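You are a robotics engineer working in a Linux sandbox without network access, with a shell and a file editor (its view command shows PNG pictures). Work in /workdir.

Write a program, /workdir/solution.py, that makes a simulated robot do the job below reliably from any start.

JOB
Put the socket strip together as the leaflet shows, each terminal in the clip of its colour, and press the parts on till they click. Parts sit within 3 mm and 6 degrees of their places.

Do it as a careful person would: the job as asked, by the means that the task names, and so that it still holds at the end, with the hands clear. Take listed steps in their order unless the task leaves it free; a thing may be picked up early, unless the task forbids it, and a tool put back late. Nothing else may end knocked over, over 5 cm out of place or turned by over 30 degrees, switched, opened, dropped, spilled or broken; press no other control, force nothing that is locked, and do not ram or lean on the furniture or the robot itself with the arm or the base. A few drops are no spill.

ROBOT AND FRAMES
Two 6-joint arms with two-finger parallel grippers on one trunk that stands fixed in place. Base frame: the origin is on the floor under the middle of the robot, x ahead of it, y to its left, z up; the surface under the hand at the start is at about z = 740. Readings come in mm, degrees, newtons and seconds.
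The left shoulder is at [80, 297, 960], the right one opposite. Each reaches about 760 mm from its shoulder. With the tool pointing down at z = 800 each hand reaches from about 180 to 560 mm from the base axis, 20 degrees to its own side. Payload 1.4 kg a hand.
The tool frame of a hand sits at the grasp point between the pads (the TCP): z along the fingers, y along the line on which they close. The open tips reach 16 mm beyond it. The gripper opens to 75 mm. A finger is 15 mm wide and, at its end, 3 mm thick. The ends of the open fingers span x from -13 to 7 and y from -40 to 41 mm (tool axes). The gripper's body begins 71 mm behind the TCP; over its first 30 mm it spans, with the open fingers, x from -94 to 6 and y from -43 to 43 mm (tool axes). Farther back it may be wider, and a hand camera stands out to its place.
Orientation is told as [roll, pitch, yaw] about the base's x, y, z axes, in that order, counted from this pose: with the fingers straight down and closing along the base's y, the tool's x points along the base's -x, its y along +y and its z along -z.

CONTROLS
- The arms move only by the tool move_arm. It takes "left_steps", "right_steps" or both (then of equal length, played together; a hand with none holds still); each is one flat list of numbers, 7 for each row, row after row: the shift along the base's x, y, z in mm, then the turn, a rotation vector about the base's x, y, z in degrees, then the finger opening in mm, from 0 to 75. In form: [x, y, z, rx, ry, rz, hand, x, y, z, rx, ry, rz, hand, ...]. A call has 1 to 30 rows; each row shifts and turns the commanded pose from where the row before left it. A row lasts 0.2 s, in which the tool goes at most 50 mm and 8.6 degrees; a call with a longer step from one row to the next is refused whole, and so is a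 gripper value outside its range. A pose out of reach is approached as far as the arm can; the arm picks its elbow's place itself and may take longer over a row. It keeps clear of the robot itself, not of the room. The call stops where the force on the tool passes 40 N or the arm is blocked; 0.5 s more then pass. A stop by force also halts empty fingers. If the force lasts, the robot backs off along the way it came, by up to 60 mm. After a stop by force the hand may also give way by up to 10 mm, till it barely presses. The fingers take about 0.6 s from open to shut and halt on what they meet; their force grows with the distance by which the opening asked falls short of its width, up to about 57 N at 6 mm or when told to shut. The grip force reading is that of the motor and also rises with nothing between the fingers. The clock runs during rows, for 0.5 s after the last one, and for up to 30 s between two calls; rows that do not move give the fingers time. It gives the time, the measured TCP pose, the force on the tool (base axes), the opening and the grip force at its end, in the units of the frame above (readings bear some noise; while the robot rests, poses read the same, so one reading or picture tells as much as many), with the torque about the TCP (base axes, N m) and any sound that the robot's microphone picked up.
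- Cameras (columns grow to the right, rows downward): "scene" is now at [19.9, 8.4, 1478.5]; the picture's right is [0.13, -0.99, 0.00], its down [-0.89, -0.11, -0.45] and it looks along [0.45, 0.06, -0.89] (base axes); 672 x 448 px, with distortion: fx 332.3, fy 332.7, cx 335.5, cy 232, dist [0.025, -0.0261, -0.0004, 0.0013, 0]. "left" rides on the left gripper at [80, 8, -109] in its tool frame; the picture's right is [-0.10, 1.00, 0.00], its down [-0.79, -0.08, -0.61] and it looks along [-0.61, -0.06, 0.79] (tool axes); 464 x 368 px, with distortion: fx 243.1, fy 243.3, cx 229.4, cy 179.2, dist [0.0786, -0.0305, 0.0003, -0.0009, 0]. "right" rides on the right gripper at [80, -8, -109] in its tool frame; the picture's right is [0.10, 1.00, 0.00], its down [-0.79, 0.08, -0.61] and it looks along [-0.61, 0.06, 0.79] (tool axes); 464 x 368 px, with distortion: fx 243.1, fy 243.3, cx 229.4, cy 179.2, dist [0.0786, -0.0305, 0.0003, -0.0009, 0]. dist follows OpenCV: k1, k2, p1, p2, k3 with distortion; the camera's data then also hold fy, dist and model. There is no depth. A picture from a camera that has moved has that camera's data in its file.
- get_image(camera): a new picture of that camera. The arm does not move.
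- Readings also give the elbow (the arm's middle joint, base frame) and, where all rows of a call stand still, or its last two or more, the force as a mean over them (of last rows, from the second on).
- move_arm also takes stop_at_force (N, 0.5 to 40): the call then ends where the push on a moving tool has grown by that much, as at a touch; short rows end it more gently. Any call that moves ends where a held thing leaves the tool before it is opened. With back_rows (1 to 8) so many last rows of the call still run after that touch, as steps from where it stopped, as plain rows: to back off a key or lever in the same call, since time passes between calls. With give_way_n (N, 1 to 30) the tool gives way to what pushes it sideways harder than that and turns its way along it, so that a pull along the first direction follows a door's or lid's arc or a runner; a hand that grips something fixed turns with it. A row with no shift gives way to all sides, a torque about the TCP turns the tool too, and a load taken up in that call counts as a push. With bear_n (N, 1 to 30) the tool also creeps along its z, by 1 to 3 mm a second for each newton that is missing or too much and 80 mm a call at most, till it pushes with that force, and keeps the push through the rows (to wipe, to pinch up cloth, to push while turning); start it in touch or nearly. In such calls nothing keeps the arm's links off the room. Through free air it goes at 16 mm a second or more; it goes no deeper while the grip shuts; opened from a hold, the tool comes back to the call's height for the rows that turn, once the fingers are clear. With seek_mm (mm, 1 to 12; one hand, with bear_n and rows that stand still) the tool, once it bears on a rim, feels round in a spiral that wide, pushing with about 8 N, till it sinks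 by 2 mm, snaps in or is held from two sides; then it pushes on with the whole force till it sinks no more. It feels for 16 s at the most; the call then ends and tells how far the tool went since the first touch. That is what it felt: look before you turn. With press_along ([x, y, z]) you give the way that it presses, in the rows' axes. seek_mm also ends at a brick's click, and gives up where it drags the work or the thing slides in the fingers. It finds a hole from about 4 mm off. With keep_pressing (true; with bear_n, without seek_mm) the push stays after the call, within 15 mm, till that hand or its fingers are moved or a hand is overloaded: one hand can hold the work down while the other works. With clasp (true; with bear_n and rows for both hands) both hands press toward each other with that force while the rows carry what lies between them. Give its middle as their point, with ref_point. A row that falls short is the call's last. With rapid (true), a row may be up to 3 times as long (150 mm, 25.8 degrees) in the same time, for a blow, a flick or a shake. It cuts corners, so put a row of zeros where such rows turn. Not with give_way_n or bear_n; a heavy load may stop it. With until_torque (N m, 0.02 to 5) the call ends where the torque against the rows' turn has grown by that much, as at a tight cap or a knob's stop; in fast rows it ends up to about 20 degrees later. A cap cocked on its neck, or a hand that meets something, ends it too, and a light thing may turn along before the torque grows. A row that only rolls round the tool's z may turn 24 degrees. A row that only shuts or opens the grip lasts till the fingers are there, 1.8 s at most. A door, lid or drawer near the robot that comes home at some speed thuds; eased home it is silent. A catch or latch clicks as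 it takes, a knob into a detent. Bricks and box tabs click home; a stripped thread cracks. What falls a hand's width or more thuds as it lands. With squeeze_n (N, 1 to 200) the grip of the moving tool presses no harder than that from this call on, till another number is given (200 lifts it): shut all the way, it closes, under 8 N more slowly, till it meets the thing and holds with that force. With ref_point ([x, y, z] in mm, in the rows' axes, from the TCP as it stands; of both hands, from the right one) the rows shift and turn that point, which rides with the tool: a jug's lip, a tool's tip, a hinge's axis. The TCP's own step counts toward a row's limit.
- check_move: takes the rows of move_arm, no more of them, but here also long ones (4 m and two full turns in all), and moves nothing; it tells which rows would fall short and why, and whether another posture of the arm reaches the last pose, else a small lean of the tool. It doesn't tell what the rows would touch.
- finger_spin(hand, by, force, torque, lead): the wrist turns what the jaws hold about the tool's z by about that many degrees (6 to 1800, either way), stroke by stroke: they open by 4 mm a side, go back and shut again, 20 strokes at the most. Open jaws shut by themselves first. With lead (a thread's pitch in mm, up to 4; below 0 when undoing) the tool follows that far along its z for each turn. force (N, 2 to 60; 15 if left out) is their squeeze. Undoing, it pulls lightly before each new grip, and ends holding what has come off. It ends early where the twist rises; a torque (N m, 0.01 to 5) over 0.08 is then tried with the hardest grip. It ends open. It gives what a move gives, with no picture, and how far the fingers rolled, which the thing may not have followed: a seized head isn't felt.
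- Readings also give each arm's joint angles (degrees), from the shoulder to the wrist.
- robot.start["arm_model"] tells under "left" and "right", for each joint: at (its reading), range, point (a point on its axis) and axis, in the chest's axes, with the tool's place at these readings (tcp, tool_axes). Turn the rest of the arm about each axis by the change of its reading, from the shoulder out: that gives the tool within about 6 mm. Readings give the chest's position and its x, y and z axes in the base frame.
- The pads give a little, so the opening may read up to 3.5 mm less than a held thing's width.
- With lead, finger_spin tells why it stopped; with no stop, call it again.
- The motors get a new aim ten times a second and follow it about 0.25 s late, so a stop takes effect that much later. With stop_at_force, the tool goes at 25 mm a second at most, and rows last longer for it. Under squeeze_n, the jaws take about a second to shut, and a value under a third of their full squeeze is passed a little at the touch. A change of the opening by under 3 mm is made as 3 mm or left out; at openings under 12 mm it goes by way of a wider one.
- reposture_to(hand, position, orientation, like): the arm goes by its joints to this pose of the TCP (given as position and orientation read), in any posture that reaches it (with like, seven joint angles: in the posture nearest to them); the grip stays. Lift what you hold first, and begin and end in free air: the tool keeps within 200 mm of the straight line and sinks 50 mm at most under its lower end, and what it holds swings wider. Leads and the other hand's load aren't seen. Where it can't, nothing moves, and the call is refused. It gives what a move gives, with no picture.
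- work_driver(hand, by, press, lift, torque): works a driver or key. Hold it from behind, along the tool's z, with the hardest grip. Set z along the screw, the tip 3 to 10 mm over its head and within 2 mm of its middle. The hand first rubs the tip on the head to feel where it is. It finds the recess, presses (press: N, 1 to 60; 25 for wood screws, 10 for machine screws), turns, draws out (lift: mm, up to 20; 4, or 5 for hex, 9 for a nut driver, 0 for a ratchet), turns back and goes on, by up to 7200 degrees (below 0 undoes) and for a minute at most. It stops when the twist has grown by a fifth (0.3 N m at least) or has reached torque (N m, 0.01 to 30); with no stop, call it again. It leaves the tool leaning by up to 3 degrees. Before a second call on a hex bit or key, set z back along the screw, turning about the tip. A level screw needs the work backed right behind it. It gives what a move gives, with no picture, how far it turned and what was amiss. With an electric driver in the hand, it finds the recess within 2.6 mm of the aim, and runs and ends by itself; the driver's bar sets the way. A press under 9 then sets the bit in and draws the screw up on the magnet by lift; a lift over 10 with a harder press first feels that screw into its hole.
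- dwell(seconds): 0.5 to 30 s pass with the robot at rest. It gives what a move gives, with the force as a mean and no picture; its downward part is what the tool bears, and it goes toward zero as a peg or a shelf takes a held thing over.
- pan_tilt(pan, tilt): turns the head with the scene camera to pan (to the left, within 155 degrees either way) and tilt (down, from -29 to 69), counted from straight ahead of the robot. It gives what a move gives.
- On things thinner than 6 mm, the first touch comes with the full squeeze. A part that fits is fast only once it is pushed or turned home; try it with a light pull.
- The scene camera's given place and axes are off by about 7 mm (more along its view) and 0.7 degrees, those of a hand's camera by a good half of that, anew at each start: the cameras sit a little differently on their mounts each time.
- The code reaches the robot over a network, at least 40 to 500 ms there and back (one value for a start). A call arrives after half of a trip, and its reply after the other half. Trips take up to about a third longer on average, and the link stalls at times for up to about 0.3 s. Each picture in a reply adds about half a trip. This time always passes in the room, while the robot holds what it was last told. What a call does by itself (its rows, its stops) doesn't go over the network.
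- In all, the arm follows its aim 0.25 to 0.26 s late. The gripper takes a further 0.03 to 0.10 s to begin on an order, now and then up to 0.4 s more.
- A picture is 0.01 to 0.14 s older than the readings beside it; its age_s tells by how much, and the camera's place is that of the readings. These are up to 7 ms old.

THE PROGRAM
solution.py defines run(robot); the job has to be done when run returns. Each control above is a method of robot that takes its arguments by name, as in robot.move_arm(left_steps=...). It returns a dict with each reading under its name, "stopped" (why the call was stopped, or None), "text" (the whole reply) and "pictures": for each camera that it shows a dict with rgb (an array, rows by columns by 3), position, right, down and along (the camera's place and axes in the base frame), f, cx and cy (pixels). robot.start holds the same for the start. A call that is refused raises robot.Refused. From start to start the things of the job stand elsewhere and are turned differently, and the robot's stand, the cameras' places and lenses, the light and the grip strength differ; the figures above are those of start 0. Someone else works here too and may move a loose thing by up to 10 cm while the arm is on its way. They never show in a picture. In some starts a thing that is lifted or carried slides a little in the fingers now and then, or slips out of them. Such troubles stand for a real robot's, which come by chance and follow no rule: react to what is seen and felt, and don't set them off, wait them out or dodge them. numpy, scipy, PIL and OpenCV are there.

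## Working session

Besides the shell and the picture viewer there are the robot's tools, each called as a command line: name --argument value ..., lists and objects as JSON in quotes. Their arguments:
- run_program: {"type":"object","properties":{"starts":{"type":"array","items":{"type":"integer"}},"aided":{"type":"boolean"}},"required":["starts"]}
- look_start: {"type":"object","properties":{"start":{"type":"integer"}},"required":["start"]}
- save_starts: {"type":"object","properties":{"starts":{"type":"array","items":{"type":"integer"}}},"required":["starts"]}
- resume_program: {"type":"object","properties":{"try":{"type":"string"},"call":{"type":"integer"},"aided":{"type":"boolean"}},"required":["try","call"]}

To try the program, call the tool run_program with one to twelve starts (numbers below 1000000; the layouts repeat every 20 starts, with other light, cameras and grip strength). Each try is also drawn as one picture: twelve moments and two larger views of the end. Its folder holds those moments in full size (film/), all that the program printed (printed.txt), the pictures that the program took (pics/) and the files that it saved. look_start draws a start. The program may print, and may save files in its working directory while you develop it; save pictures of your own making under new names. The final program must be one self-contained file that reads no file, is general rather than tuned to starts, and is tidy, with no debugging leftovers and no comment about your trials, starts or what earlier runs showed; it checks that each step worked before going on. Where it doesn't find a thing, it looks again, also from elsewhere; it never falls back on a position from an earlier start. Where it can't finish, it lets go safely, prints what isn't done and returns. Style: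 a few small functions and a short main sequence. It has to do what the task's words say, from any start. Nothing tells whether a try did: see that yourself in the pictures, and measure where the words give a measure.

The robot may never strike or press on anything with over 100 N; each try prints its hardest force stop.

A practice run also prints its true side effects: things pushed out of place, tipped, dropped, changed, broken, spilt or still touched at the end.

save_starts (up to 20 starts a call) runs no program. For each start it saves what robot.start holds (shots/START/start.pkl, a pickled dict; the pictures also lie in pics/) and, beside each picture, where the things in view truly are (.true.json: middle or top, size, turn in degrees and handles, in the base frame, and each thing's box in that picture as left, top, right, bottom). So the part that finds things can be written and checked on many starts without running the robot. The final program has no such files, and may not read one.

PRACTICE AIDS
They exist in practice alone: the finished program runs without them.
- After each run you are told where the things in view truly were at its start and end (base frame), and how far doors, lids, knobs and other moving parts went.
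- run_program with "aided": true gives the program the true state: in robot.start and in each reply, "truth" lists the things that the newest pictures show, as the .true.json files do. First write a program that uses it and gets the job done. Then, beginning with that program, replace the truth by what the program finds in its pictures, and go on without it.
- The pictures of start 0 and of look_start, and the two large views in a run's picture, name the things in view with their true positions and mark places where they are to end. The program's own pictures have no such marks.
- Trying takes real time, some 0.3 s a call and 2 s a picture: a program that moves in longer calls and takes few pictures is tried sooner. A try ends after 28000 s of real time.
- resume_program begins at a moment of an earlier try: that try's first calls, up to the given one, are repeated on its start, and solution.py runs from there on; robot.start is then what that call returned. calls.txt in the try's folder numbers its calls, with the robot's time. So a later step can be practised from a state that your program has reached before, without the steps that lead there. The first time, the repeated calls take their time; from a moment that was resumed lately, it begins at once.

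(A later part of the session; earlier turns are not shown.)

```bash
cd /workdir && cat src/c_vision.py src/d_find.py
```

```text
# ---------------------------------------------------------------- fitting shapes to pictures

FITS = 0.48    # the share of a shape's edges that a picture has to show


class Picture:
    def __init__(self, data):
        self.data = data
        self.rgb = data['rgb'].astype(np.float32)
        steps = np.diff(cv2.blur(self.rgb, (1, 5)), axis=1)
        self.grain = 0.5 + 2.5 * np.median(abs(steps.mean(2)))
        self.mask = np.zeros(self.rgb.shape[:2], np.uint8)
        self.pose = flat(*data['position'])
        axes = np.array([data['right'], data['down'], data['along']]).T
        self.pose[:3, :3] = Rotation.from_matrix(axes).as_matrix()

    def project(self, points):
        """The pixels of points that are given in the camera's frame."""
        k1, k2, p1, p2, k3 = self.data['dist']
        depth = np.maximum(points[..., 2], 1)
        x, y = points[..., 0] / depth, points[..., 1] / depth
        r = np.minimum(x * x + y * y, 2.5)
        gain = 1 + r * (k1 + r * (k2 + r * k3))
        u = x * gain + 2 * p1 * x * y + p2 * (r + 2 * x * x)
        v = y * gain + 2 * p2 * x * y + p1 * (r + 2 * y * y)
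        return np.stack([self.data['cx'] + self.data['f'] * u, self.data['cy'] + self.data['fy'] * v], -1)

    def shows(self, pixels):
        column, row = pixels.round().astype(int).T
        height, width = self.mask.shape
        inside = (column > 3) & (column < width - 4) & (row > 3) & (row < height - 4)
        inside[inside] = self.mask[row[inside], column[inside]] == 0
        return inside

    def normals(self, points, along):
        """Which way is across each edge in the picture, and how long a millimetre of it looks."""
        tangent = self.project(points + along) - self.project(points)
        return unit(tangent[:, ::-1] * [-1, 1]), norm(tangent, axis=1)


def sample(image, pixels, how=cv2.INTER_LINEAR):
    return cv2.remap(image, pixels.astype(np.float32), None, how, borderMode=cv2.BORDER_REPLICATE)


def cast(rays, shapes, poses, ground):
    """Depth, colour and face (0 to 2, or 3 for the ground) that rays from the camera meet."""
    depth, colour, face = np.full(len(rays), 9.0), np.tile(ground, (len(rays), 1)) * 1.0, np.full(len(rays), 3)
    for shape, T in zip(shapes, poses):
        slope = (1 / (rays @ T[:3, :3] + 1e-7)).T.astype(np.float32)
        ends = (shape.boxes[:, :2] - inv(T)[:3, 3].astype(np.float32))[..., None] * slope
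        enter, leave = np.minimum(ends[:, 0], ends[:, 1]), np.maximum(ends[:, 0], ends[:, 1]).min(1)
        reach = enter.max(1)
        reach[(reach > leave) | (reach < 0)] = 9
        hit = np.flatnonzero(reach.min(0) < depth)
        nearest = reach.argmin(0)[hit]
        depth[hit], colour[hit] = reach[nearest, hit], shape.boxes[nearest, 2]
        face[hit] = enter[nearest, :, hit].argmax(1)
    return depth, colour, face


def contrast(colours, faces):
    """The change of colour across edges that holds in any light; zero where there is none."""
    least, most = np.array([0.25, 0.25, 0.8, 0.6])[faces], np.array([0.85, 0.85, 1.3, 1.3])[faces]
    level, hue = norm(colours, axis=2), unit(colours)
    brighter = np.maximum(level * least - (level * most)[::-1], 0)
    change = (hue[0] - hue[1]) * (level * (least + most) / 2).mean(0)[:, None]
    change += (brighter[0] - brighter[1])[:, None] * unit(hue.sum(0))
    return unit(change) * (norm(change, axis=1) > 12)[:, None]


def shape_edges(picture, shapes, poses, ground):
    """The edge points in sight: their numbers, normals, changes of colour and weights."""
    points = np.vstack([apply(T, shape.points) for shape, T in zip(shapes, poses)])
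    along = np.vstack([shape.along @ T[:3, :3].T for shape, T in zip(shapes, poses)])
    index = np.flatnonzero(picture.shows(picture.project(points)) & (points[:, 2] > 0.6 * norm(points, axis=1)))
    points, along = points[index], along[index]
    aside = 0.3 * unit(np.cross(points, along))
    depths, colours, faces = map(np.array, zip(*(cast(points + s * aside, shapes, poses, ground) for s in (1, -1))))
    gap = (depths - 1) * norm(points, axis=1)
    real = (colours[0] != colours[1]).any(1) | (faces[0] != faces[1]) | (abs(gap[0] - gap[1]) > 3)
    keep = real & (gap.min(0) > -1.5)
    normal, length = picture.normals(points, along)
    return index[keep], normal[keep], contrast(colours, faces)[keep], np.minimum(length, 1)[keep]


def find_edges(picture, pixels, normal, change, reach):
    """How far along its normal each edge lies from its pixel, and how clear it is."""
    offsets = np.arange(-reach - 1, reach + 1.1, 0.5)
    line = pixels[:, None] + normal[:, None] * offsets[:, None]
    tangent = (normal[:, ::-1] * [1, -1])[:, None]
    profile = sum(sample(picture.rgb, line + k * tangent, cv2.INTER_CUBIC) for k in range(-2, 3)) / 5
    slope, known = profile[:, 2:] - profile[:, :-2], change.any(1)
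    strength = np.where(known[:, None], (slope * change[:, None]).sum(2), norm(slope, axis=2) * (reach <= 2))
    before, at, after, offsets = strength[:, :-2], strength[:, 1:-1], strength[:, 2:], offsets[2:-2]
    merit = at * (at >= before) * (at > after) * np.exp(-(offsets / reach) ** 2)
    best = np.arange(len(merit)), merit.argmax(1)
    fraction = 0.25 * (before - after)[best] / np.minimum((before - 2 * at + after)[best], -1e-3)
    grain = picture.grain * np.where(known, np.hypot(change.sum(1) / 1.8, 0.3), 1)
    clarity = np.clip((at[best] / grain - 0.8) / 4, 0, 1) * (merit[best] > 0) * np.where(known, 1, 0.3)
    return offsets[best[1]] + np.clip(fraction, -0.5, 0.5), clarity


def linearise(picture, points_at, x, index):
    """The pixels of some edge points, and how they move with each unknown."""
    pixels = picture.project(points_at(x)[index])
    moved = [picture.project(points_at(x + 0.01 * e)[index]) for e in np.eye(len(x))]
    return pixels, (np.stack(moved, -1) - pixels[..., None]) / 0.01


def rough_search(picture, points_at, edges_at, cov):
    """Tries many values of the unknowns, ever closer round the best ones."""
    random, root = np.random.default_rng(0), np.linalg.cholesky(cov)
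    best = np.zeros((1, len(cov)))
    for count, spread, width in ((3000, 1, 3), (1000, 0.4, 2.5), (700, 0.2, 2), (700, 0.08, 1.2)):
        index, normal, change, _ = edges_at(best[0])
        use = random.permutation(np.flatnonzero(change.any(1)))[:150]
        if len(use) < 5:
            break
        pixels, slopes = linearise(picture, points_at, best[0], index[use])
        trials = best[np.arange(count) % len(best)] + spread * random.normal(size=(count, len(cov))) @ root.T
        pixels = pixels + np.tensordot(trials - best[0], slopes, (1, 2))
        image = cv2.GaussianBlur(picture.rgb, (0, 0), width / 2.5)
        across = sample(image, pixels + width * normal[use]) - sample(image, pixels - width * normal[use])
        merit = np.tanh(np.einsum('tpc,pc->tp', across, change[use]) / 40).mean(1)
        merit -= 0.002 * (np.linalg.solve(root, trials.T) ** 2).sum(0)
        best = trials[np.argsort(-merit)[:int(12 * spread) + 1]]
    return best[0]


def align(picture, points_at, edges_at, cov, rough=True):
    """Fits unknowns of mean zero and covariance cov, so that points_at(x) lies on the picture's edges.

    Returns the unknowns, their new covariance, and for each edge point the weight
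    with which it was expected and with which it was found.
    """
    x = rough_search(picture, points_at, edges_at, cov) if rough else np.zeros(len(cov))
    prior = information = inv(cov)
    expected, found = np.zeros((2, len(points_at(x))))
    for reach in (5, 3, 2, 1.5):
        index, normal, change, weight = edges_at(x)
        if len(index) < 5:
            return x, cov, expected, found
        pixels, slopes = linearise(picture, points_at, x, index)
        offset, clarity = find_edges(picture, pixels, normal, change, reach)
        slopes, move = np.einsum('pk,pkx->px', normal, slopes), np.zeros(len(x))
        for _ in range(5):
            trust = weight * clarity / (1 + ((offset - slopes @ move) * 3 / reach) ** 2)
            information = prior + slopes.T @ (slopes * trust[:, None])
            move = np.linalg.solve(information, slopes.T @ (trust * offset) - prior @ x)
        x = x + move
    expected[index] = weight * np.where(change.any(1), 1, 0.5)
    found[index] = expected[index] * (clarity > 0.2) * (abs(offset - slopes @ move) < 0.8)
    return x, inv(information), expected, found


def fit_shapes(picture, shapes, poses_at, cov, ground, rough=True):
    """Fits shapes whose poses in the camera's frame are poses_at(x); also tells how well each fits."""
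    def points_at(x):
        return np.vstack([apply(T, shape.points) for shape, T in zip(shapes, poses_at(x))])

    def edges_at(x):
        return shape_edges(picture, shapes, poses_at(x), ground)

    x, cov, expected, found = align(picture, points_at, edges_at, cov, rough)
    starts = np.cumsum([0] + [len(shape.points) for shape in shapes[:-1]])
    return x, cov, np.add.reduceat(found, starts), np.add.reduceat(expected, starts)


# Corners of a finger in the tool's frame, with y counted outward from its pad.
FINGER = np.array([[6.3, 2.5, 14], [7.5, 6.5, -14.2], [7.55, 18.3, -42.9],
                   [6.3, 0, 14], [-7.7, 0, 14], [-37.6, 0.7, -25.1], [7.5, 0, -52], [7.5, 28, -52], [-60, 10, -52]])


def finger_corners(side, opening):
    return (FINGER + [0, opening / 2, 0]) * [1, side, 1]


def mask_gripper(picture, mount, opening):
    picture.mask[270:] = 1
    for side in (-1, 1):
        outline = picture.project(apply(inv(mount), finger_corners(side, opening)))
        cv2.fillConvexPoly(picture.mask, cv2.convexHull(outline.round().astype(np.int32)), 1)
    picture.mask = cv2.dilate(picture.mask, np.ones((7, 7), np.uint8))


def fit_mount(picture, mount, opening):
    """The camera's true pose in the tool's frame, from the outline of the open fingers."""
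    points, along, outward = [], [], []
    for side, (a, b, count, out) in itertools.product((-1, 1), ((0, 1, 10, 1), (1, 2, 16, 1), (3, 4, 6, -1),
                                                                (4, 5, 14, -1), (3, 0, 3, 0))):
        corners = finger_corners(side, opening)
        points += list(np.linspace(corners[a], corners[b], count + 2)[1:-1])
        along += [unit(corners[b] - corners[a])] * count
        outward += [(0, side * out, out == 0)] * count

    def points_at(x, shift=0):
        return apply(inv(mount @ pose(x)), np.array(points) + shift)

    def edges_at(x):
        normal, _ = picture.normals(points_at(x), points_at(x, along) - points_at(x))
        way = np.sign(((picture.project(points_at(x, outward)) - picture.project(points_at(x))) * normal).sum(1))
        return np.arange(len(way)), normal * way[:, None], unit(np.ones((len(way), 3))), np.full(len(way), 4.0)

    x, _, expected, found = align(picture, points_at, edges_at, np.diag([4, 4, 6, 0.3, 0.3, 0.3]) ** 2)
    return mount @ pose(x), found.sum() / expected.sum()


# ---------------------------------------------------------------- finding things by their looks

CELL = 2.5


def grid(middle, half):
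    """Points on the table round a middle."""
    x, y = (m + CELL * np.arange(-(h // CELL), h // CELL + 1) for m, h in zip(middle, half))
    return np.stack(np.meshgrid(x, y, [TABLE_TOP], indexing='ij'), -1)[:, :, 0]


def tones(rgb):
    """Colours on a scale on which brightness counts less than hue."""
    logs = np.log(np.maximum(rgb, 0) + 25, dtype=np.float32)
    return logs - 0.8 * logs.mean(-1, keepdims=True)


class TopView:
    """A picture laid out flat on the table."""

    def __init__(self, picture, camera, middle, half):
        self.eye, self.points = camera[:3, 3], grid(middle, half)
        seen = apply(inv(camera), self.points)
        pixels = picture.project(seen)
        self.shown = picture.shows(pixels.reshape(-1, 2)).reshape(pixels.shape[:2]) & (seen[..., 2] > 0)
        self.rgb = sample(picture.rgb, pixels)
        self.blur = 0.3 + (self.eye[2] - TABLE_TOP) / picture.data['f'] / CELL

    def render(self, shape, place, ground):
        """The cells round a shape at a place, and their colours."""
        corners = apply(place, shape.points) - self.eye
        corners = self.eye[:2] + corners[:, :2] * (TABLE_TOP - self.eye[2]) / corners[:, 2:]
        points = grid((corners.min(0) + corners.max(0)) / 2, np.ptp(corners, axis=0) / 2 + 10)
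        _, colour, face = cast(points.reshape(-1, 3) - self.eye, [shape], [flat(*-self.eye) @ place], ground)
        colour, face = colour.reshape(points.shape), face.reshape(points.shape[:2])
        shadow = cv2.GaussianBlur((face < 3) * 1.0, (0, 0), 8 / CELL)
        colour *= np.choose(face, (0.5, 0.5, 1, 1 - 0.7 * shadow))[..., None]
        grey = colour.mean(2, keepdims=True).repeat(3, 2)
        hue = cv2.GaussianBlur(colour - grey, (0, 0), 1.6 * self.blur)
        return points, cv2.GaussianBlur(grey, (0, 0), self.blur) + hue

    def search(self, shape, ground, yaws, allowed):
        """The best likeness of a shape among the allowed cells, and the pose that has it."""
        if not allowed.any():
            return 0, None
        window = np.ix_(*(grown(allowed, shape.size.max() / 2 + 20).any(axis) for axis in (1, 0)))
        image = tones(np.where(self.shown[..., None], self.rgb, np.median(self.rgb[allowed], 0))[window])
        image, cells, allowed = image - image.mean((0, 1)), self.points[window], allowed[window]
        shrink, best = 1 - shape.size[2] / (self.eye[2] - TABLE_TOP), (0, None)
        for yaw in yaws:
            place = flat(*cells[allowed].mean(0)[:2], TRAY_FLOOR if ground == TRAY else TABLE_TOP, yaw)
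            points, rgb = self.render(shape, place, ground)
            template, size = tones(rgb) - tones(rgb).mean((0, 1)), rgb.shape[1::-1]
            shared = fftconvolve(image, template[::-1, ::-1], 'same', (0, 1)).sum(2) / np.prod(size)
            seen, wanted = (cv2.blur(image ** 2, size) - cv2.blur(image, size) ** 2).sum(2), template.var((0, 1)).sum()
            likeness = allowed * 2 * shared / (seen + wanted)
            if likeness.max() > best[0]:
                shift = cells.reshape(-1, 3)[likeness.argmax()] - points.mean((0, 1))
                best = likeness.max(), flat(*shift * shrink) @ place
        return best

    def trays(self):
        """The cells of the two green trays."""
        red, green, blue = np.moveaxis(cv2.GaussianBlur(self.rgb, (0, 0), 1) + 10, -1, 0)
        mask = ((green > 1.2 * red) & (green > 1.05 * blue) & self.shown).astype(np.uint8)
        outlines = cv2.findContours(mask, cv2.RETR_EXTERNAL, cv2.CHAIN_APPROX_SIMPLE)[0]
        return [self.inside(outline) for outline in sorted(outlines, key=cv2.contourArea)[-2:]]

    def under(self, thing, margin):
        return (abs(apply(inv(thing.pose), self.points)[..., :2]) < thing.shape.size[:2] / 2 + margin).all(2)

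    def inside(self, outline):
        return cv2.fillConvexPoly(np.zeros(self.shown.shape, np.uint8), cv2.convexHull(outline), 1) > 0


def grown(mask, x, y=None):
    """The cells within so many mm of a mask."""
    size = 2 * int(x / CELL) + 1, 2 * int((y or x) / CELL) + 1
    return cv2.dilate(mask.astype(np.uint8), np.ones(size, np.uint8)) > 0
```

```bash
cd /workdir && cat src/h_main.py
```

```text
# ---------------------------------------------------------------- the job

class Bench:
    """What the robot knows of the bench, and which arm does what."""

    def __init__(self, robot):
        self.robot, self.arms = robot, [Arm(robot, side) for side in ('left', 'right')]
        self.strip = Thing(HOUSING)
        self.loose = [Thing(kind) for kind in LEAFLET for _ in kind.seats]
        self.view = self.trays = self.gap = None
        self.outdated = True

    def survey(self, pan):
        """Finds the trays, the housing and the loose parts with the scene camera."""
        self.clear()
        self.robot.pan_tilt(pan=pan, tilt=60)
        picture = Picture(self.robot.get_image(camera='scene')['pictures']['scene'])
        view = self.view = TopView(picture, picture.pose, (450, 60), (300, 700))
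        trays = view.trays()
        if len(trays) < 2:
            raise Mishap('the trays are not in sight')
        self.trays = trays[0] | trays[1]
        self.gap = view.inside(cv2.findNonZero(self.trays.astype(np.uint8))) & ~self.trays
        zones = [(trays[0], TRAY), (trays[1], TRAY), (grown(self.gap | self.trays, 40) & ~self.trays, TABLE)]
        open_cells = view.shown.copy()
        for thing in [self.strip] + self.loose[::-1]:
            first, last = (-180, 180) if thing is self.strip else (-135, -45) if thing.kind is SOCKET else (-180, 0)
            yaws = range(first, last, 6 if thing.shape.size[0] > 100 else 15)
            finds = [view.search(thing.shape, ground, yaws, zone & open_cells)
                     for zone, ground in zones[2 * (thing is self.strip):]]
            likeness, place = max(finds, key=lambda find: find[0])
            thing.pose = place if likeness > 0.45 else None
            log('survey', thing.kind.name, likeness, *([place[:3, 3], yaw_of(place)] if place is not None else []))
            if thing.pose is not None:
                open_cells &= ~view.under(thing, 12)
        if self.strip.pose is None:
            raise Mishap('the housing is not in sight')

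    def found(self, kind=None):
        return [part for part in self.loose if part.pose is not None and kind in (None, part.kind)]

    def clearance(self):
        return max(self.strip.shape.size[2], 38) + 22

    def use(self, arm):
        for other in self.arms:
            if other is not arm:
                other.park()
        if not arm.calibrated:
            calibrate(arm, [part for part in self.found() if part.kind.bar] + [self.strip])

    def spots(self, thing):
        """Flat, free places for a thing whose length lies along the base's y."""
        blocked = ~grown(self.trays | self.gap, 5 if thing is self.strip else 28)
        blocked |= grown(self.trays, 6) & grown(~self.trays, 10)
        for other in self.found() + [self.strip]:
            blocked |= self.view.under(other, 4) & (other is not thing)
        free = ~grown(blocked, thing.shape.size[1] / 2 + 22, thing.shape.size[0] / 2 + 12)
        free &= ~self.trays | (thing is not self.strip)
        points = np.where(self.trays[..., None], self.view.points + [0, 0, TRAY_FLOOR - TABLE_TOP], self.view.points)
        return [flat(*point, -90) for point in points[::3, ::3][free[::3, ::3]]]

    def plan(self, kind, start, ends, crosswise=(False,)):
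        """The easiest way for one arm to take a thing from its place to one of the ends, or None."""
        plans = []
        for arm, across in itertools.product(self.arms, crosswise):
            for grasp, width in grasps(kind, across):
                taking = stretch(arm, start @ grasp) + across
                if taking < np.inf and width < WIDE - 8:
                    plans += [(taking + stretch(arm, end @ grasp) + abs(turn_of(end @ inv(start))[2]) // 120 * 3,
                               arm, grasp, width, end) for end in ends]
        return min((plan for plan in plans if plan[0] < np.inf), key=lambda plan: plan[0], default=None)

    def insertion(self, kind, start, seat):
        return self.plan(kind, start, [self.strip.pose @ seat @ flat(yaw=half) for half in (0, 180)])

    def move(self, thing, spots, suits):
        """Moves a thing to the first of the spots that suits and is in reach, and tells whether it did."""
        for spot in spots[:300:3]:
            halves = (0,) if thing is self.strip else (0, 180)
            plan = suits(spot) and self.plan(thing.kind, thing.pose, [spot @ flat(yaw=h) for h in halves], (False, True))
            if plan:
                _, arm, grasp, width, end = plan
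                log('=== move', thing.kind.name, arm.side, plan[0], thing.pose[:2, 3], end[:2, 3], angles_of(thing.pose @ grasp))
                self.use(arm)
                pick(arm, thing, grasp, width)
                put(arm, end, self.clearance())
                return True
        return False

    def farthest(self, place, arms):
        return max(norm(place[:2, 3] - arm.pivots[0, :2]) for arm in arms)

    def reached(self, place, arm):
        """The kinds of parts that an arm can put on a housing at this place."""
        return [kind for kind in LEAFLET if all(
            any(stretch(arm, place @ seat @ grasp) < np.inf for grasp, _ in grasps(kind)) for seat in kind.seats)]

    def bring_housing(self):
        """Moves the housing nearer where that lets the arms put on the parts of their own trays."""
        def served(place):
            left, right = (self.reached(place, arm) for arm in self.arms)
            return 3 * (set(left + right) == set(LEAFLET)) + (GROMMET in left) + (SOCKET in right)

        now = served(self.strip.pose)
        half = flat(yaw=180 * (yaw_of(self.strip.pose) > 0))
        spots = [spot @ half for spot in self.spots(self.strip) if spot[0, 3] > CHEST + 130]
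        spots.sort(key=lambda spot: self.farthest(spot, self.arms))
        log('served', now, served(spots[0]) if spots else None)
        self.move(self.strip, spots[:4], lambda spot: served(spot) > now)

    def relay(self, part, seat):
        """Moves a part to where the arm that reaches its seat can take it."""
        arms = [min(self.arms, key=lambda arm: self.farthest(place, [arm])) for place in (part.pose, self.strip.pose @ seat)]
        spots = sorted(self.spots(part), key=lambda spot: max(self.farthest(spot, arms), 380)
                       + 0.1 * norm(step(spot, part.pose)[:2]))
        self.move(part, spots, lambda spot: self.insertion(part.kind, spot, seat))

    def fit(self, kind, seat):
        """Puts a part of a kind on its seat."""
        def plans():
            return [(plan, part) for part in self.found(kind) if (plan := self.insertion(kind, part.pose, seat))]

        if not self.found(kind):
            raise Mishap('it is not in sight')
        if not plans():
            self.bring_housing()
        if not plans():
            self.relay(min(self.found(kind), key=lambda part: norm(step(part.pose, self.strip.pose)[:2])), seat)
        if not plans():
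            raise Mishap('no arm can bring it to its place')
        (cost, arm, grasp, width, end), part = min(plans(), key=lambda item: item[0][0])
        log('=== fit', kind.name, arm.side, cost, angles_of(part.pose @ grasp), angles_of(end @ grasp))
        seat = inv(self.strip.pose) @ end
        self.use(arm)
        pick(arm, part, grasp, width)
        insert(arm, self.strip, seat, self.clearance())
        self.loose.remove(part)
        self.strip.add(kind, seat)

    def clear(self):
        """Puts back what a hand still holds, and takes both hands away."""
        for arm in self.arms:
            if arm.held:
                put(arm, arm.held.pose, self.clearance())
            arm.park()

    def attempt(self, name, action, *arguments):
        """Does a step, and after a mishap looks at the bench anew and does it again."""
        for pan in (5, 5, 5, 20, -10) * 2:
            try:
                if self.outdated:
                    self.survey(pan)
                self.outdated = False
                action(*arguments)
                return True
            except (Mishap, self.robot.Refused) as mishap:
                self.outdated = not isinstance(mishap, Turned)
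                print(f'{name}: {mishap}')
                log('MISHAP', name, mishap)
        return False


def run(robot):
    bench = Bench(robot)
    steps = [('housing', bench.bring_housing)]
    steps += [(kind.name, bench.fit, kind, seat) for kind in LEAFLET for seat in kind.seats]
    while steps and bench.attempt(*steps[0]):
        steps.pop(0)
    for _ in range(3):
        with suppress(Mishap, robot.Refused):
            bench.clear()
    print('not done: ' + ', '.join(name for name, *_ in steps) if steps else 'the socket strip is together')
```

```bash
cd /workdir && cat src/e_arm.py src/f_look.py
```

```text
# ---------------------------------------------------------------- the arms

JOINTS = [0, 1, 3, 4, 5, 6]
STIFFNESS = np.radians([80, 80, 80, 10, 10, 10])          # N m per degree
FRICTION = np.array([0.22, 1.35, 0.7, 0.6, 0.63, 0.56])   # how far a joint trails its aim
BACKLASH = np.array([0.19, 0, 0, 0.05, 0.1, 0.05])        # how far a link trails its motor
STILL = np.array([0.04, 0.05, 0.04, 0.08, 0.08, 0.15])    # smaller turns are not worth making
BENT = 34                                                 # with a straighter elbow the readings are too far off
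CHEST = 200                                               # a hand's camera stays ahead of this x
WIDE, TRAVEL = 75, 845                                    # the widest opening; a height clear of all parts


class Arm:
    """An arm that is aimed in true poses: it allows for friction, backlash and its readings' errors."""

    def __init__(self, robot, side):
        self.robot, self.side, self.reply = robot, side, robot.start
        model, chest = robot.start['arm_model'][side], np.array(robot.start['chest position'])
        self.axes = unit(np.array(model['axis'])[JOINTS])
        self.pivots = np.array(model['point'])[JOINTS] + chest
        self.zero, self.limits = np.array(model['at'])[JOINTS], np.array(model['range'])[JOINTS]
        self.limits[2, 0] = BENT
        self.tool = self.pose_read()
        self.mount = inv(self.tool) @ Picture(robot.start['pictures'][side]).pose
        self.motors = self.links = self.aim = self.seen_at = self.zero
        self.origin, self.bias, self.bias_cov = np.eye(4), np.zeros(6), np.diag([1, 2.5, 2.5, 3, 2, 2.0]) ** 2
        self.friction, self.way = FRICTION, np.zeros(6)
        self.opening, self.held, self.in_hand = WIDE, None, None
        self.calibrated = self.parked = self.clicked = False

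    def pose_read(self):
        return pose_from_angles(self.reply[self.side + '_position'], self.reply[self.side + '_orientation'])

    def width(self):
        return self.reply[self.side + '_gripper_width']

    def force(self):
        return norm(self.reply[self.side + '_wrist_force'])

    def forward(self, joints):
        """The tool's pose, and its shift and turn per degree of each joint."""
        T, axes, pivots = np.eye(4), [], []
        for axis, pivot, angle in zip(self.axes, self.pivots, joints - self.zero):
            axes.append(T[:3, :3] @ axis)
            pivots.append(apply(T, pivot))
            turn = pose([0, 0, 0, *(axis * angle)])
            turn[:3, 3] = pivot - apply(turn, pivot)
            T = T @ turn
        T = T @ self.tool
        return T, np.hstack([np.radians(np.cross(axes, T[:3, 3] - pivots)), axes]).T

    def pose(self, correction=0):
        return self.origin @ self.forward(self.links + self.bias + correction)[0]

    def heading(self, place):
        return np.degrees(np.arctan2(*(place[:2] - self.pivots[0, :2])[::-1]))

    def solve(self, goal, margin=2):
        """The joint angles that come nearest to a true pose, and whether they reach it."""
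        goal = inv(self.origin) @ goal
        outward = self.heading(goal[:3, 3])
        joints = np.array([outward, 30, 70, 75, 90, wrap(angles_of(goal)[2] - outward)])
        joints[[0, 5]] *= np.sign(self.axes[[0, 5], 2])
        low, high = self.limits.T + [[margin], [-margin]]
        for _ in range(14):
            T, slopes = self.forward(joints + self.bias)
            error = step(T, goal)
            move = np.linalg.solve(slopes, error)
            move = np.linalg.lstsq(slopes * np.where(move > 0, joints < high, joints > low), error, rcond=None)[0]
            if norm(move) < 0.002:
                break
            joints = np.clip(joints + move / max(1, abs(move).max() / 25), low, high)
        return joints, norm(error) < 0.1

    def trail(self, joints):
        """How far each joint trails its aim; the shoulder's friction grows with the reach."""
        reach = np.degrees(abs(self.forward(joints)[1][2, 1]))
        return self.friction * [1, 0.25 + reach / 580, 1, 1, 1, 1]

    def send(self, aims, rest=2):
        """Leads the commanded joint angles through the aims and takes the new readings."""
        rows, poses = [], [self.forward(aim)[0] for aim in [self.aim] + aims]
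        for row in map(step, poses, poses[1:]):
            count = int(max(norm(row[:3]) / 49, norm(row[3:]) / 8.5)) + 1
            rows += [row / count] * count
        rows += [np.zeros(6)] * rest
        self.aim, self.parked, width = aims[-1] if aims else self.aim, False, self.width()
        for first in range(0, len(rows), 30):
            numbers = [float(number) for row in rows[first:first + 30] for number in (*row, self.opening)]
            self.reply = self.robot.move_arm(**{self.side + '_steps': numbers})
            sound = str(self.reply.get('heard'))
            self.clicked = sound.rfind('snap') > sound.rfind('pop') or self.clicked and 'pop' not in sound
            log('!!', self.reply.get('heard'), self.reply['stopped']) if self.reply.get('heard') or self.reply['stopped'] else 0
            if self.reply['stopped']:
                break
        coarse = np.array(self.reply[self.side + '_joint angles'])[JOINTS]
        T, slopes = self.forward(coarse)
        self.motors = coarse + np.clip(np.linalg.solve(slopes, step(T, self.pose_read())), -0.3, 0.3)
        self.links = np.clip(self.links, self.motors - BACKLASH, self.motors + BACKLASH)
        adrift = abs(self.aim - self.motors)[1:3].max() > 4 and self.force() < 8
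        if adrift or self.reply['stopped'] or 'out of reach' in self.reply['text']:
            log('!! resync', self.aim - self.motors)
            self.aim = self.motors    # the robot has given up its aim
        if self.held and self.width() < width - 3:
            self.held = None
            raise Mishap('it slipped out of the fingers')

    def follow(self, poses, touch=False):
        """Moves the tool through true poses, first taking up each joint's friction where it turns round."""
        links, way, aims = self.links, self.way, [self.aim]
        for target, _ in map(self.solve, poses):
            moves = abs(target - links) > STILL
            way = np.where(moves, np.sign(target - links), way)
            lead = way * (self.trail(target) + BACKLASH)
            if len(aims) == 1 and (way != self.way).any():
                aims.append(np.where(moves, links + lead, aims[-1]))
            aims.append(np.where(moves, target + lead, aims[-1]))
            links = np.where(moves, target, links)
        self.way = way
        self.send(aims[1:])
        lagged(self, aims, self.friction, touch, links)
        if not touch:
            if self.reply['stopped']:
                raise Mishap('the arm was stopped on its way')
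            error = (self.aim - self.motors - way * self.trail(links)) * (aims[-1] != aims[0])
            self.aim = self.aim - error + 0.7 * np.clip(error, -1, 1)
            self.friction = np.clip(self.friction + 0.06 * error * way, 0.6 * FRICTION, 1.4 * FRICTION)

    def go(self, goal, pace=35, touch=False):
        """Moves straight to the goal, at so many mm a row; the wrist turns the way that its range allows."""
        ends = np.array([np.r_[T[:3, 3], angles_of(T)] for T in (self.pose(), goal)])
        for end in ends:
            end[5] = self.heading(end) + wrap(end[5] - self.heading(end))
        way = ends[1] - ends[0]
        count = int(max(norm(way[:3]) / pace, norm(way[3:]) / 7.5)) + 1
        self.follow([pose_from_angles(at[:3], at[3:]) for at in np.linspace(*ends, count + 1)[1:]], touch)

    def travel(self, goal):
        """Rises, crosses over at the goal's height and arrives there."""
        if goal[2, 3] > self.pose()[2, 3] + 5:
            self.go(at_height(self.pose(), min(goal[2, 3], TRAVEL)), 15)
        self.go(goal)

    def park(self):
        """Leaves the bench to the other arm and to the scene camera."""
        if not self.parked:
            self.travel(hand_pose(flat(240, 470 * np.sign(self.pivots[0, 1]), 950), 0))
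            self.parked = True

    def bear(self, force):
        """Bears straight down on what the tool touches, with about so many newtons."""
        lead = -force * np.degrees(self.forward(self.links + self.bias)[1][2]) / 1000 / STIFFNESS
        self.way = np.sign(lead) * (abs(lead) > 1)
        self.send(list(np.linspace(self.aim, self.motors + lead + self.way * self.trail(self.links), 4)[1:]))

    def press(self, limit):
        """Bears down harder and harder till something clicks or the limit is reached, and then lets up."""
        for force in range(10, limit + 1, 5):
            if not self.clicked:
                self.bear(force)
                log('BEAR', force, self.reply[self.side + '_wrist_force'], self.clicked)
        self.send([])
        self.bear(0)

    def grip(self, opening):
        self.opening = min(opening, WIDE)
        self.send([], rest=5)

    def picture(self):
        return Picture(self.robot.get_image(camera=self.side)['pictures'][self.side])


# ---------------------------------------------------------------- looking with a hand's camera

def hand_picture(arm):
    picture = arm.picture()
    mask_gripper(picture, arm.mount, arm.width())
    return picture


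def compare(arm, picture, thing, place, shift, turn, slide=0.2, seated=None):
    """Fits the arm's errors, a thing near a place and the held part to a picture.

    Shift, turn and slide say how unsure the last two are. The scores tell how well the thing fits,
    and how well the held part does, or else a part that is seated on the thing.
    """
    shapes, spread = [thing.shape], [shift, shift, turn]
    if arm.held or seated:
        shapes.append((arm.held or seated).shape)
        spread += [slide, 0.3, slide, 0.3, slide, 0.3]

    def poses_at(x):
        seen = inv(arm.pose(x[:6]) @ arm.mount) @ place @ flat(x[6], x[7], 0, x[8])
        if arm.held:
            return [seen, inv(arm.mount) @ pose(x[9:]) @ arm.in_hand]
        return [seen, seen @ seated.pose @ pose(x[9:])] if seated else [seen]

    cov = np.diag([0] * 6 + spread) ** 2.0
    cov[:6, :6] = arm.bias_cov + np.diag(0.08 + 0.01 * abs(arm.links - arm.seen_at)) ** 2
    x, cov, found, expected = fit_shapes(picture, shapes, poses_at, cov, thing.ground())
    debug(picture, shapes, poses_at(x), thing.ground(), thing.kind.name, x, found / (expected + 3), expected)
    return x, cov, found / (expected + 3)


def look(arm, thing, shift, turn, slide=0.2, picture=None, seated=None):
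    """Corrects the poses of the arm, of a thing and of the held part from a picture, and gives the scores."""
    picture = picture or hand_picture(arm)
    x, cov, scores = compare(arm, picture, thing, thing.pose, shift, turn, slide, seated)
    moved = [((10, 4, slide), 0.1)] * int(scores[0] < 0.7)
    slid = [((shift, turn, 4), 0.25)] * int(bool(arm.held) and slide > 0.3 and scores[1] < 0.45)
    for doubts, margin in moved + slid:
        wider = compare(arm, picture, thing, thing.pose, *doubts, seated)
        if wider[2].sum() > scores.sum() + margin:
            log('WIDER', doubts, scores, wider[2])
            x, cov, scores = wider
    if scores[0] > FITS:
        arm.bias, arm.bias_cov, arm.seen_at = arm.bias + x[:6], cov[:6, :6], arm.links
        thing.pose = thing.pose @ flat(x[6], x[7], 0, x[8])
    if arm.held and scores[1] > FITS:
        arm.in_hand = pose(x[9:]) @ arm.in_hand
    return scores


def watch(arm, thing, *doubts, picture=None):
    """Looks at a thing, and makes sure that it is still there."""
    if look(arm, thing, *doubts, picture=picture)[0] <= FITS:
        raise Mishap(f'the {thing.kind.name} is not where it was')


def sight(arm, thing):
    """Finds a part below the hand, where its place is known only roughly."""
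    picture, yaw, camera = hand_picture(arm), yaw_of(thing.pose), arm.pose() @ arm.mount
    if thing.shape.size[0] < 100:
        view = TopView(picture, camera, thing.pose[:2, 3], np.full(2, thing.shape.size.max() / 2 + 70))
        turns = np.arange(-40, 50, 10) if thing.kind is SOCKET else np.arange(-90, 90, 10)
        guesses = [view.search(thing.shape, thing.ground(), yaw + some, view.under(thing, 25))[1]
                   for some in turns.reshape(-1, 3)]
        thing.pose = max((guess for guess in [thing.pose] + guesses if guess is not None),
                         key=lambda guess: compare(arm, picture, thing, guess, 5, 5)[2][0])
    watch(arm, thing, 5, 5, picture=picture)
    if thing.kind is SOCKET:
        camera = arm.pose() @ arm.mount
        thing.pose = min((thing.pose, thing.pose @ flat(yaw=90)), key=lambda place: sample(
            picture.rgb, picture.project(apply(inv(camera) @ place, PIN_HOLES))).sum())
    if abs(wrap(yaw_of(thing.pose) - yaw)) > 45:
        raise Turned(f'the {thing.kind.name} lies at another angle')


def calibrate(arm, things):
    """Learns the errors of the arm's readings and of its camera's place from views of the long things."""
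    offsets, arm.origin, arm.opening = [], np.eye(4), WIDE
    for thing in things:
        copy, seen = Thing(thing.kind, thing.pose), False
        copy.shape = thing.shape
        for crosswise in (True, False):
            views = [at_height(copy.pose @ grasp, TRAVEL + 20) for grasp, _ in grasps(thing.kind, crosswise)]
            view = next((view for view in views if stretch(arm, view) < np.inf), None)
            if view is None:
                continue
            arm.travel(view)
            picture = arm.picture()
            mount, score = fit_mount(picture, arm.mount, arm.width())
            log('mount', score, mount[:3, 3])
            arm.mount = mount if score > FITS else arm.mount
            mask_gripper(picture, arm.mount, arm.width())
            seen |= look(arm, copy, *((3, 1) if seen else (12, 4)), picture=picture)[0] > FITS
        offsets += [thing.pose[:2, 3] - copy.pose[:2, 3]] * int(seen)
    if not offsets:
        raise Mishap(f'the {arm.side} hand sees nothing that it knows')
    arm.origin, arm.calibrated = flat(*np.mean(offsets, 0)), True
    log('calibrated', arm.side, arm.bias, offsets)
```

```bash
cd /workdir && cat src/g_work.py; ls dev; ls | head -80
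```

```text
# ---------------------------------------------------------------- taking, putting and inserting

# How a part is landed in one try after another: the ways that it slides, and how far it is pressed.
LANDINGS = list(zip([(1, 1), (1, 1), (1, -1), (1, 1), (-1, 1)] * 3, [1.5, 0.5, 1, 2] * 4))

# The stages of a landing: shift along and across the strip, height, slant along and across, and rows to get there.
SCOOP = np.array([(-4, -4, 17, 1, 1, 0), (-4, -4, 8, 1, 1, 0), (-4, -4, 0, 1, 1, 3), (5, -4, 0, 1, 1, 5),
                  (2, 5, 0, 1, 1, 5), (3, 5, -2, 0, 0, 11), (0.5, 0.5, -5.5, 0, 0, 3)])
STRADDLE = np.array([(-3, -3, 17, 1, 0, 0), (-3, -3, 9, 1, 0, 0), (-3, -3, 3, 1, 0, 3), (5, -3, 3, 1, 0, 5),
                     (0, -3, 0.5, 0, 1, 10), (0, 6, 0, 0, 1, 5), (0, 5, -3, 0, 0, 8), (0, 0.5, -5.5, 0, 0, 3)])


def grasps(kind, crosswise=False):
    """The tool's poses in a thing's frame, each with the width between the pads.

    A crosswise grasp serves only to move the thing; it takes a frame by a crossbar.
    """
    turn = kind.turn + 90 * crosswise
    bars = (-27, 27) if crosswise and kind.bar else (0,)
    width = kind.bar if crosswise and kind.bar else kind.shape.size[1 - turn // 90 % 2]
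    for lean, x, half in itertools.product((15, 25, 35) if crosswise else (15, 20, 25), bars, (0, 180)):
        yield hand_pose(flat(x, 0, kind.hold, turn + half), lean) @ flat(z=-10), width


def stretch(arm, goal):
    """How awkward it is for the arm to work at a pose; infinite where it is too far."""
    joints, reached = arm.solve(at_height(goal, max(goal[2, 3], TRAVEL)), margin=7)
    if not reached or (goal @ arm.mount)[0, 3] < CHEST:
        return np.inf
    return (max(0, 2 * BENT - joints[2]) + abs(angles_of(goal)[1])) / 10


def carry(arm, place, clearance):
    """Carries the held thing to above a place, its underside so high over the table."""
    arm.travel(at_height(place, TABLE_TOP + clearance) @ inv(arm.in_hand))


def close_on(arm, thing, width):
    arm.grip(0)
    log('closed', arm.width(), width)
    if not width - 4 < arm.width() < width + 2:
        arm.grip(width + 8)
        raise Mishap('the grasp missed')
    arm.held = thing


def pick(arm, thing, grasp, width):
    arm.opening = min(width + 24, WIDE)
    arm.travel(at_height(thing.pose @ grasp, TRAVEL))
    sight(arm, thing)
    arm.opening = min(width + 15, WIDE)
    arm.go(raised(thing.pose @ grasp, 24), 12)
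    watch(arm, thing, 2, 2)
    for _ in range(6):
        arm.go(thing.pose @ grasp, 6)
        watch(arm, thing, 1.5, 1.5)
        error = step(arm.pose(), thing.pose @ grasp)
        log('grasp err', error)
        if norm(error[:2]) < 2.8 and abs(error[2]) < 1.2:
            break
    close_on(arm, thing, width)
    seen = inv(arm.pose()) @ thing.pose
    arm.in_hand = pose([0, 0, 0, 0, turn_of(seen @ grasp)[1], 0]) @ inv(grasp)
    arm.in_hand[[0, 2], 3] = seen[[0, 2], 3]


def release(arm):
    arm.held = None
    arm.grip(arm.width() + 6)
    arm.go(raised(arm.pose(), 25), 8)


def put(arm, place, clearance):
    """Sets the held thing down."""
    carry(arm, place, clearance)
    arm.go(raised(place, 12) @ inv(arm.in_hand), 12)
    arm.go(raised(place, -2) @ inv(arm.in_hand), 3, touch=True)
    arm.held.pose = place
    release(arm)


def miss(arm, strip, seat):
    """How far the held part is from its seat, in the strip's axes."""
    return step(seat, inv(strip.pose) @ arm.pose() @ arm.in_hand)


def land(arm, strip, seat, flips, depth):
    """Brings the held part down aslant, so that one corner dips in, slides it to the walls and rights it."""
    kind = arm.held.kind
    way = np.sign(seat[:2, 3] - apply(inv(strip.pose), arm.pivots[0])[:2]) * flips
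    if kind is ROCKER:
        way[0] = -np.sign(seat[0, 3])

    def tool_at(stage):
        tilt = (stage[3:5] * way * kind.tilt)[::-1] * [-1, 1]
        shift = pose([*(stage[:2] * way), kind.lead_in + stage[2] - depth, *tilt, 0])
        return strip.pose @ flat(*seat[:3, 3]) @ shift @ flat(yaw=yaw_of(seat)) @ inv(arm.in_hand)

    stages = STRADDLE if kind is GROMMET else SCOOP
    arm.go(tool_at(stages[0]), 8)
    watch(arm, strip, 4, 1.5, 0.4)
    before = strip.pose  # dev
    arm.go(tool_at(stages[1]), 3)
    log('STAGE', miss(arm, strip, seat)[:5] * [*way, 1, -way[1], way[0]] - [0, 0, kind.lead_in, 0, 0])
    for start, end in zip(stages[1:], stages[2:]):
        arm.follow([tool_at(stage) for stage in np.linspace(start, end, int(end[5]) + 1)[1:]], touch=True)
        log('STAGE', miss(arm, strip, seat)[:5] * [*way, 1, -way[1], way[0]] - [0, 0, kind.lead_in, 0, 0])
    look(arm, strip, 3, 1.5)
    log('LAND', kind.name, (f'{flips[0] < 0:d}{flips[1] < 0:d}d{depth}', *way.astype(int).tolist(), round(float(norm(step(before, strip.pose)[:2])), 1)), miss(arm, strip, seat), arm.reply[arm.side + '_wrist_force'])
    return miss(arm, strip, seat)[2] < kind.lead_in - 1.8


def press_top(arm, strip, seat):
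    """Lets go of a part that is all but home and presses on its top; takes it again unless it clicks."""
    part, holding, width = arm.held, arm.pose(), arm.width()
    release(arm)
    tips = holding @ flat(-6, 0, -15)
    tips[:3, 3] += apply(strip.pose @ seat, [0, 0, part.kind.hold]) - holding[:3, 3]
    arm.opening = width - 7
    arm.go(raised(tips, 16), 5)
    arm.follow([raised(tips, height) for height in range(12, -5, -4)], touch=True)
    arm.press(max(part.kind.push, 20))
    log('TOP', arm.clicked)
    arm.go(raised(holding, 25), 8)
    if not arm.clicked:
        arm.grip(width + 8)
        arm.go(holding, 5)
        close_on(arm, part, width)


def push_home(arm, strip, seat):
    """Pushes the held part down, and tells whether it went home."""
    kind, start = arm.held.kind, arm.pose()
    arm.follow([raised(start, -z) for z in np.arange(3, max(miss(arm, strip, seat)[2], 1) + 3, 3)], touch=True)
    log('DOWN', miss(arm, strip, seat), arm.reply[arm.side + '_wrist_force'])
    arm.press(kind.push)
    look(arm, strip, 2, 1, 0.5)
    log('HOME', miss(arm, strip, seat))
    nearly = miss(arm, strip, seat)[2] < min(3.5, kind.lead_in - 1.8)
    if nearly and not arm.clicked and kind is not GROMMET:
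        press_top(arm, strip, seat)
    return nearly if kind is GROMMET else arm.clicked


def insert(arm, strip, seat, clearance):
    """Puts the held part on its seat; each time it lands on the rim, it is aimed better."""
    kind, arm.clicked = arm.held.kind, False
    carry(arm, strip.pose @ seat, clearance)
    watch(arm, strip, 8, 4, 0.7)
    for flips, depth in LANDINGS:
        if land(arm, strip, seat, flips, depth) and push_home(arm, strip, seat):
            break
        arm.go(raised(arm.pose(), max(kind.lead_in + 9 - miss(arm, strip, seat)[2], 1)), 6, touch=True)
    else:
        raise Mishap('it does not go in')
    if arm.held:
        release(arm)
    arm.go(at_height(arm.pose(), max(TRAVEL, arm.pose()[2, 3])), 15)
    seated = look(arm, strip, 3, 1.5, 0.5, seated=Thing(kind, flat(*seat[:3, 3])))[1]
    log('SEATED', seated)
    if not arm.clicked and seated < 0.4:
        raise Mishap('it did not stay in its place')


base.py
build.sh
calls.py
d2.py
d3.py
d4.py
d5.py
d6.py
d7.py
dbg.py
dims.py
f2.py
final.py
fric.py
fs.py
fs2.py
fv.py
hd.py
hm.py
holes.py
j2.py
jl.py
jq.py
kf.py
lay.py
ld.py
lg.sh
lg2.py
lib.py
ls.py
mont.py
p3.py
plan.py
reach.py
refit.py
reg.py
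reg2.py
rk.py
sc.py
sm.py
src_028
src_030
st.py
sub.py
t1.py
tr.py
v.py
vis.py
x1.py
x2.py
x3.py
x4.py
x5.py
x6.py
x7.py
x8.py
dev
pics
runs
shots
solution.py
src
start0
```

```bash
cd /workdir && ls runs/031_start32 runs/031_start32/pics | head -30; head -40 runs/031_start32/log.txt; cat dev/x5.py | head -120
```

```text
runs/031_start32:
calls.pkl
calls.txt
ck_0_0.pkl
ck_0_4.pkl
film
film.png
fits.pkl
lags.pkl
log.txt
pics
printed.txt
solution.py

runs/031_start32/pics:
000_left.json
000_left.png
000_right.json
000_right.png
000_scene.json
000_scene.png
005_scene.json
005_scene.png
008_scene.json
008_scene.png
011_scene.json
011_scene.png
014_scene.json
014_scene.png
017_scene.json
[0] checkpoint 0
[4] survey housing 0.64 [465.05 173.46 740.  ] -120.00
[4] survey cover 0.57 [ 554.97 -115.53  740.  ] -102.00
[4] survey rocker 0.79 [ 641.45 -521.93  740.  ] -135.00
[4] survey rocker 0.74 [ 469.08 -100.86  740.  ] -15.00
[4] survey switch 0.57 [364.16 407.39 740.  ] -165.00
[4] survey socket 0.61 [474.37 -18.96 740.  ] -105.00
[4] survey socket 0.55 [ 664.27 -433.97  740.  ] -90.00
[4] survey carrier 0.24 [ 544.95 -434.03  740.  ] -102.00
[4] survey grommet 0.83 [438.41 422.17 740.  ] -30.00
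[4] survey grommet 0.78 [452.97 511.91 740.  ] -30.00
[4] survey blue terminal 0.72 [377.48 481.81 740.  ] -15.00
[4] survey green terminal 0.81 [386.3  553.27 744.  ] -105.00
[4] survey brown terminal 0.36 [463.08 520.87 740.  ] -45.00
[4] served 4 None
[4] checkpoint 0
[4] MISHAP brown terminal it is not in sight
[6] survey housing 0.63 [465.05 171.09 740.  ] -120.00
[6] survey cover 0.57 [ 554.96 -115.53  740.  ] -102.00
[6] survey rocker 0.79 [ 638.99 -519.46  740.  ] -135.00
[6] survey rocker 0.74 [ 469.08 -100.86  740.  ] -15.00
[6] survey switch 0.57 [366.57 407.38 740.  ] -165.00
[6] survey socket 0.61 [474.38 -18.96 740.  ] -105.00
[6] survey socket 0.56 [ 664.28 -433.97  740.  ] -90.00
[6] survey carrier 0.24 [ 547.41 -424.23  740.  ] -102.00
[6] survey grommet 0.82 [438.41 422.17 740.  ] -30.00
[6] survey grommet 0.80 [452.98 511.91 740.  ] -30.00
[6] survey blue terminal 0.72 [377.48 481.81 740.  ] -165.00
[6] survey green terminal 0.81 [386.3  553.27 744.  ] -105.00
[6] survey brown terminal 0.35 [463.08 520.85 740.  ] -45.00
[6] MISHAP brown terminal it is not in sight
[8] survey housing 0.63 [465.08 171.08 740.  ] -120.00
[8] survey cover 0.57 [ 554.97 -115.54  740.  ] -102.00
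[8] survey rocker 0.79 [ 641.46 -521.93  740.  ] -135.00
[8] survey rocker 0.74 [ 469.09 -100.87  740.  ] -15.00
[8] survey switch 0.58 [364.18 407.33 740.  ] -165.00
[8] survey socket 0.61 [474.4  -18.97 740.  ] -105.00
[8] survey socket 0.55 [ 664.3  -433.97  740.  ] -90.00
[8] survey carrier 0.24 [ 544.96 -429.14  740.  ] -102.00
[8] survey grommet 0.83 [438.42 422.18 740.  ] -30.00
_attempt = Bench.attempt
def attempt(self, name, action, *a):
    checkpoint(str(12 - len(self.loose)), self)
    return _attempt(self, name, action, *a)
Bench.attempt = attempt
if 'BLOB' in globals():
    def run(robot):
        bench = restore(BLOB)
        steps = [(kind.name, bench.fit, kind, seat) for kind in LEAFLET for seat in kind.seats][12 - len(bench.loose):]
        while steps and bench.attempt(*steps[0]):
            steps.pop(0)
        bench.clear()
        print('left', len(steps))
run = harness(run)
```

View /workdir/runs/031_start32/pics/005_scene.png

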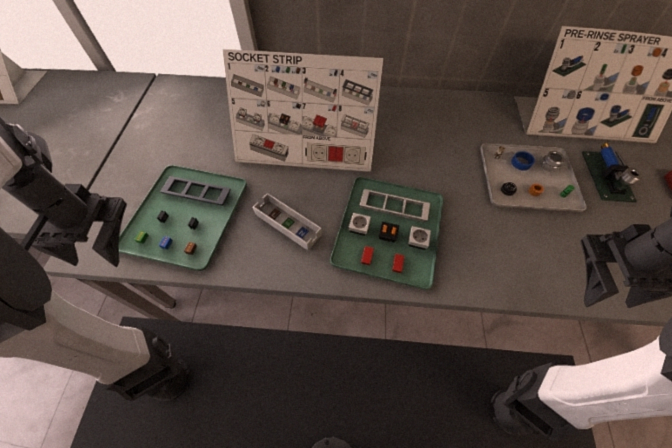

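```bash
cd /workdir && cat dev/lib.py | head -80; cat dev/base.py | head -120; cat dev/plan.py
```

```text
import pickle,time,sys,glob
for f in sorted(glob.glob('/workdir/src/[a-y]*.py')): exec(open(f).read())
np.set_printoptions(linewidth=200,suppress=True,precision=2,formatter={'float':lambda x:'%5.2f'%x})
def log(*a): pass
def debug(*a): pass
def lagged(*a): pass
_s=open('/workdir/dev/t1.py').read();exec(_s[_s.index('def overlay'):_s.index("if __name__")])
sys.path.insert(0,'/workdir/dev');from lay import things
def start(s): return pickle.load(open(f'/workdir/shots/{s}/start.pkl','rb'))
def paint(v): return np.vstack([PALETTE,[(255,0,255)]]).astype(np.uint8)[v.kinds][::-1,::-1]
import numpy as np, cv2, pickle, time
from scipy.spatial.transform import Rotation as Rot
R0 = np.diag([-1.0, 1.0, -1.0])
def ori(rpy): return Rot.from_euler('xyz', rpy, degrees=True)
class Rig:
    def __init__(s, robot):
        s.r = robot; s.last = robot.start
        s.cmd = {h: (np.array(robot.start[h+'_position'], float), ori(robot.start[h+'_orientation'])) for h in ('left','right')}
        s.open = {'left':75.,'right':75.}
        s.log=[]; s.moves=[]
    def pos(s,h): return np.array(s.last[h+'_position'],float)
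    def rot(s,h): return ori(s.last[h+'_orientation'])
    def go(s,h,p,rpy=None,g=None,step=40,hold=0,**kw):
        p0,r0=s.cmd[h]; p=np.array(p,float); r=r0 if rpy is None else (rpy if isinstance(rpy,Rot) else ori(rpy))
        if g is not None: s.open[h]=g
        rv=(r*r0.inv()).as_rotvec(degrees=True); d=p-p0
        n=int(max(1,np.ceil(np.linalg.norm(d)/step),np.ceil(np.linalg.norm(rv)/8)))
        rows=[list(d/n)+list(rv/n)+[s.open[h]]]*n+[[0]*6+[s.open[h]]]*hold
        t=time.time()
        s.last=s.r.move_arm(**{h+'_steps':[float(x) for r_ in rows for x in r_]},**kw)
        s.cmd[h]=(p,r)
        s.moves.append((h,p,r.as_matrix(),{k:v for k,v in s.last.items() if k not in('pictures','truth')}))
        if 'reach' in s.last['text'] or s.last['stopped']: print('go',h,p.round(1),r.as_euler('xyz',degrees=True).round(1),'->',s.last[h+'_position'],s.last[h+'_orientation'],'F',s.last[h+'_wrist_force'],'w',s.last[h+'_gripper_width'],s.last['stopped'],list(s.last.get('pictures',{}).keys()),'t',s.last['time'])
        return s.last
    def pic(s,c,name=None):
        o=s.r.get_image(camera=c)
        p=o['pictures'][c]
        s.log.append((name,c,{k:v for k,v in o.items() if k!='pictures'},p,{k:v for k,v in s.last.items() if k!='pictures'}))
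        return p
    def save(s): pickle.dump(s.log,open('log.pkl','wb')); pickle.dump((s.moves,s.r.start['arm_model'],s.r.start['chest position']),open('moves.pkl','wb'))
# dry run of the planner on the true layouts
exec(open('/workdir/dev/lib.py').read())
NAMES={'brown terminal':'brown','green terminal':'green terminal','blue terminal':'blue','socket':'socket module','switch':'switch module'}
OUT=[]
def log(*a):
    if a[0]=='=== move': OUT.append(f'MOVE {a[1][:5]} {a[2][0]} {a[4].astype(int)}>{a[5].astype(int)} {a[6][1]:.0f}')
    if a[0]=='=== fit': OUT.append(f'{a[1][:3]}:{a[2][0]}{-a[4][1]:.0f}/{a[3]:.0f}'+('F' if abs(wrap(a[4][2]-a[5][2]))>120 else ''))
    if a[0]=='served': OUT.append(str(a[1:]))
def pick(arm,thing,grasp,width): arm.held=thing
def put(arm,place,c): arm.held.pose=place;arm.held=None
def insert(arm,*a): arm.held=None
Bench.use=lambda s,a:None
class Rb: pass
for s in map(int,sys.argv[1:]):
    rb=Rb();rb.start=start(s);b=Bench(rb);TH=things(s);OUT.clear();t0=time.time()
    g=lambda n:[flat(*t['centre'][:2],t['foot_top_z'][0],t['yaw']) for t in TH if n in t['name'] and ('tray' in n)==('tray' in t['name'])]
    b.strip.pose=g('housing')[0]
    for k in LEAFLET:
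        for part,T in zip([p for p in b.loose if p.kind is k],g(NAMES.get(k.name,k.name))): part.pose=T
    p=Picture(rb.start['pictures']['scene']);v=b.view=TopView(p,p.pose,(450,60),(300,700))
    tr=[(abs(apply(inv(T),v.points)[...,:2])<[130,150]).all(2) for T in g('terminal tray')+g('module tray')]
    tr=tr if len(tr)==2 else v.trays();b.trays=tr[0]|tr[1];b.gap=v.inside(cv2.findNonZero(b.trays.astype(np.uint8)))&~b.trays
    try:
        b.bring_housing()
        for k in LEAFLET:
            for seat in k.seats: b.fit(k,seat)
    except Mishap as m: OUT.append('FAIL '+k.name+' '+str(m))
    print(s,*OUT,f'{time.time()-t0:.0f}s',flush=True)
```

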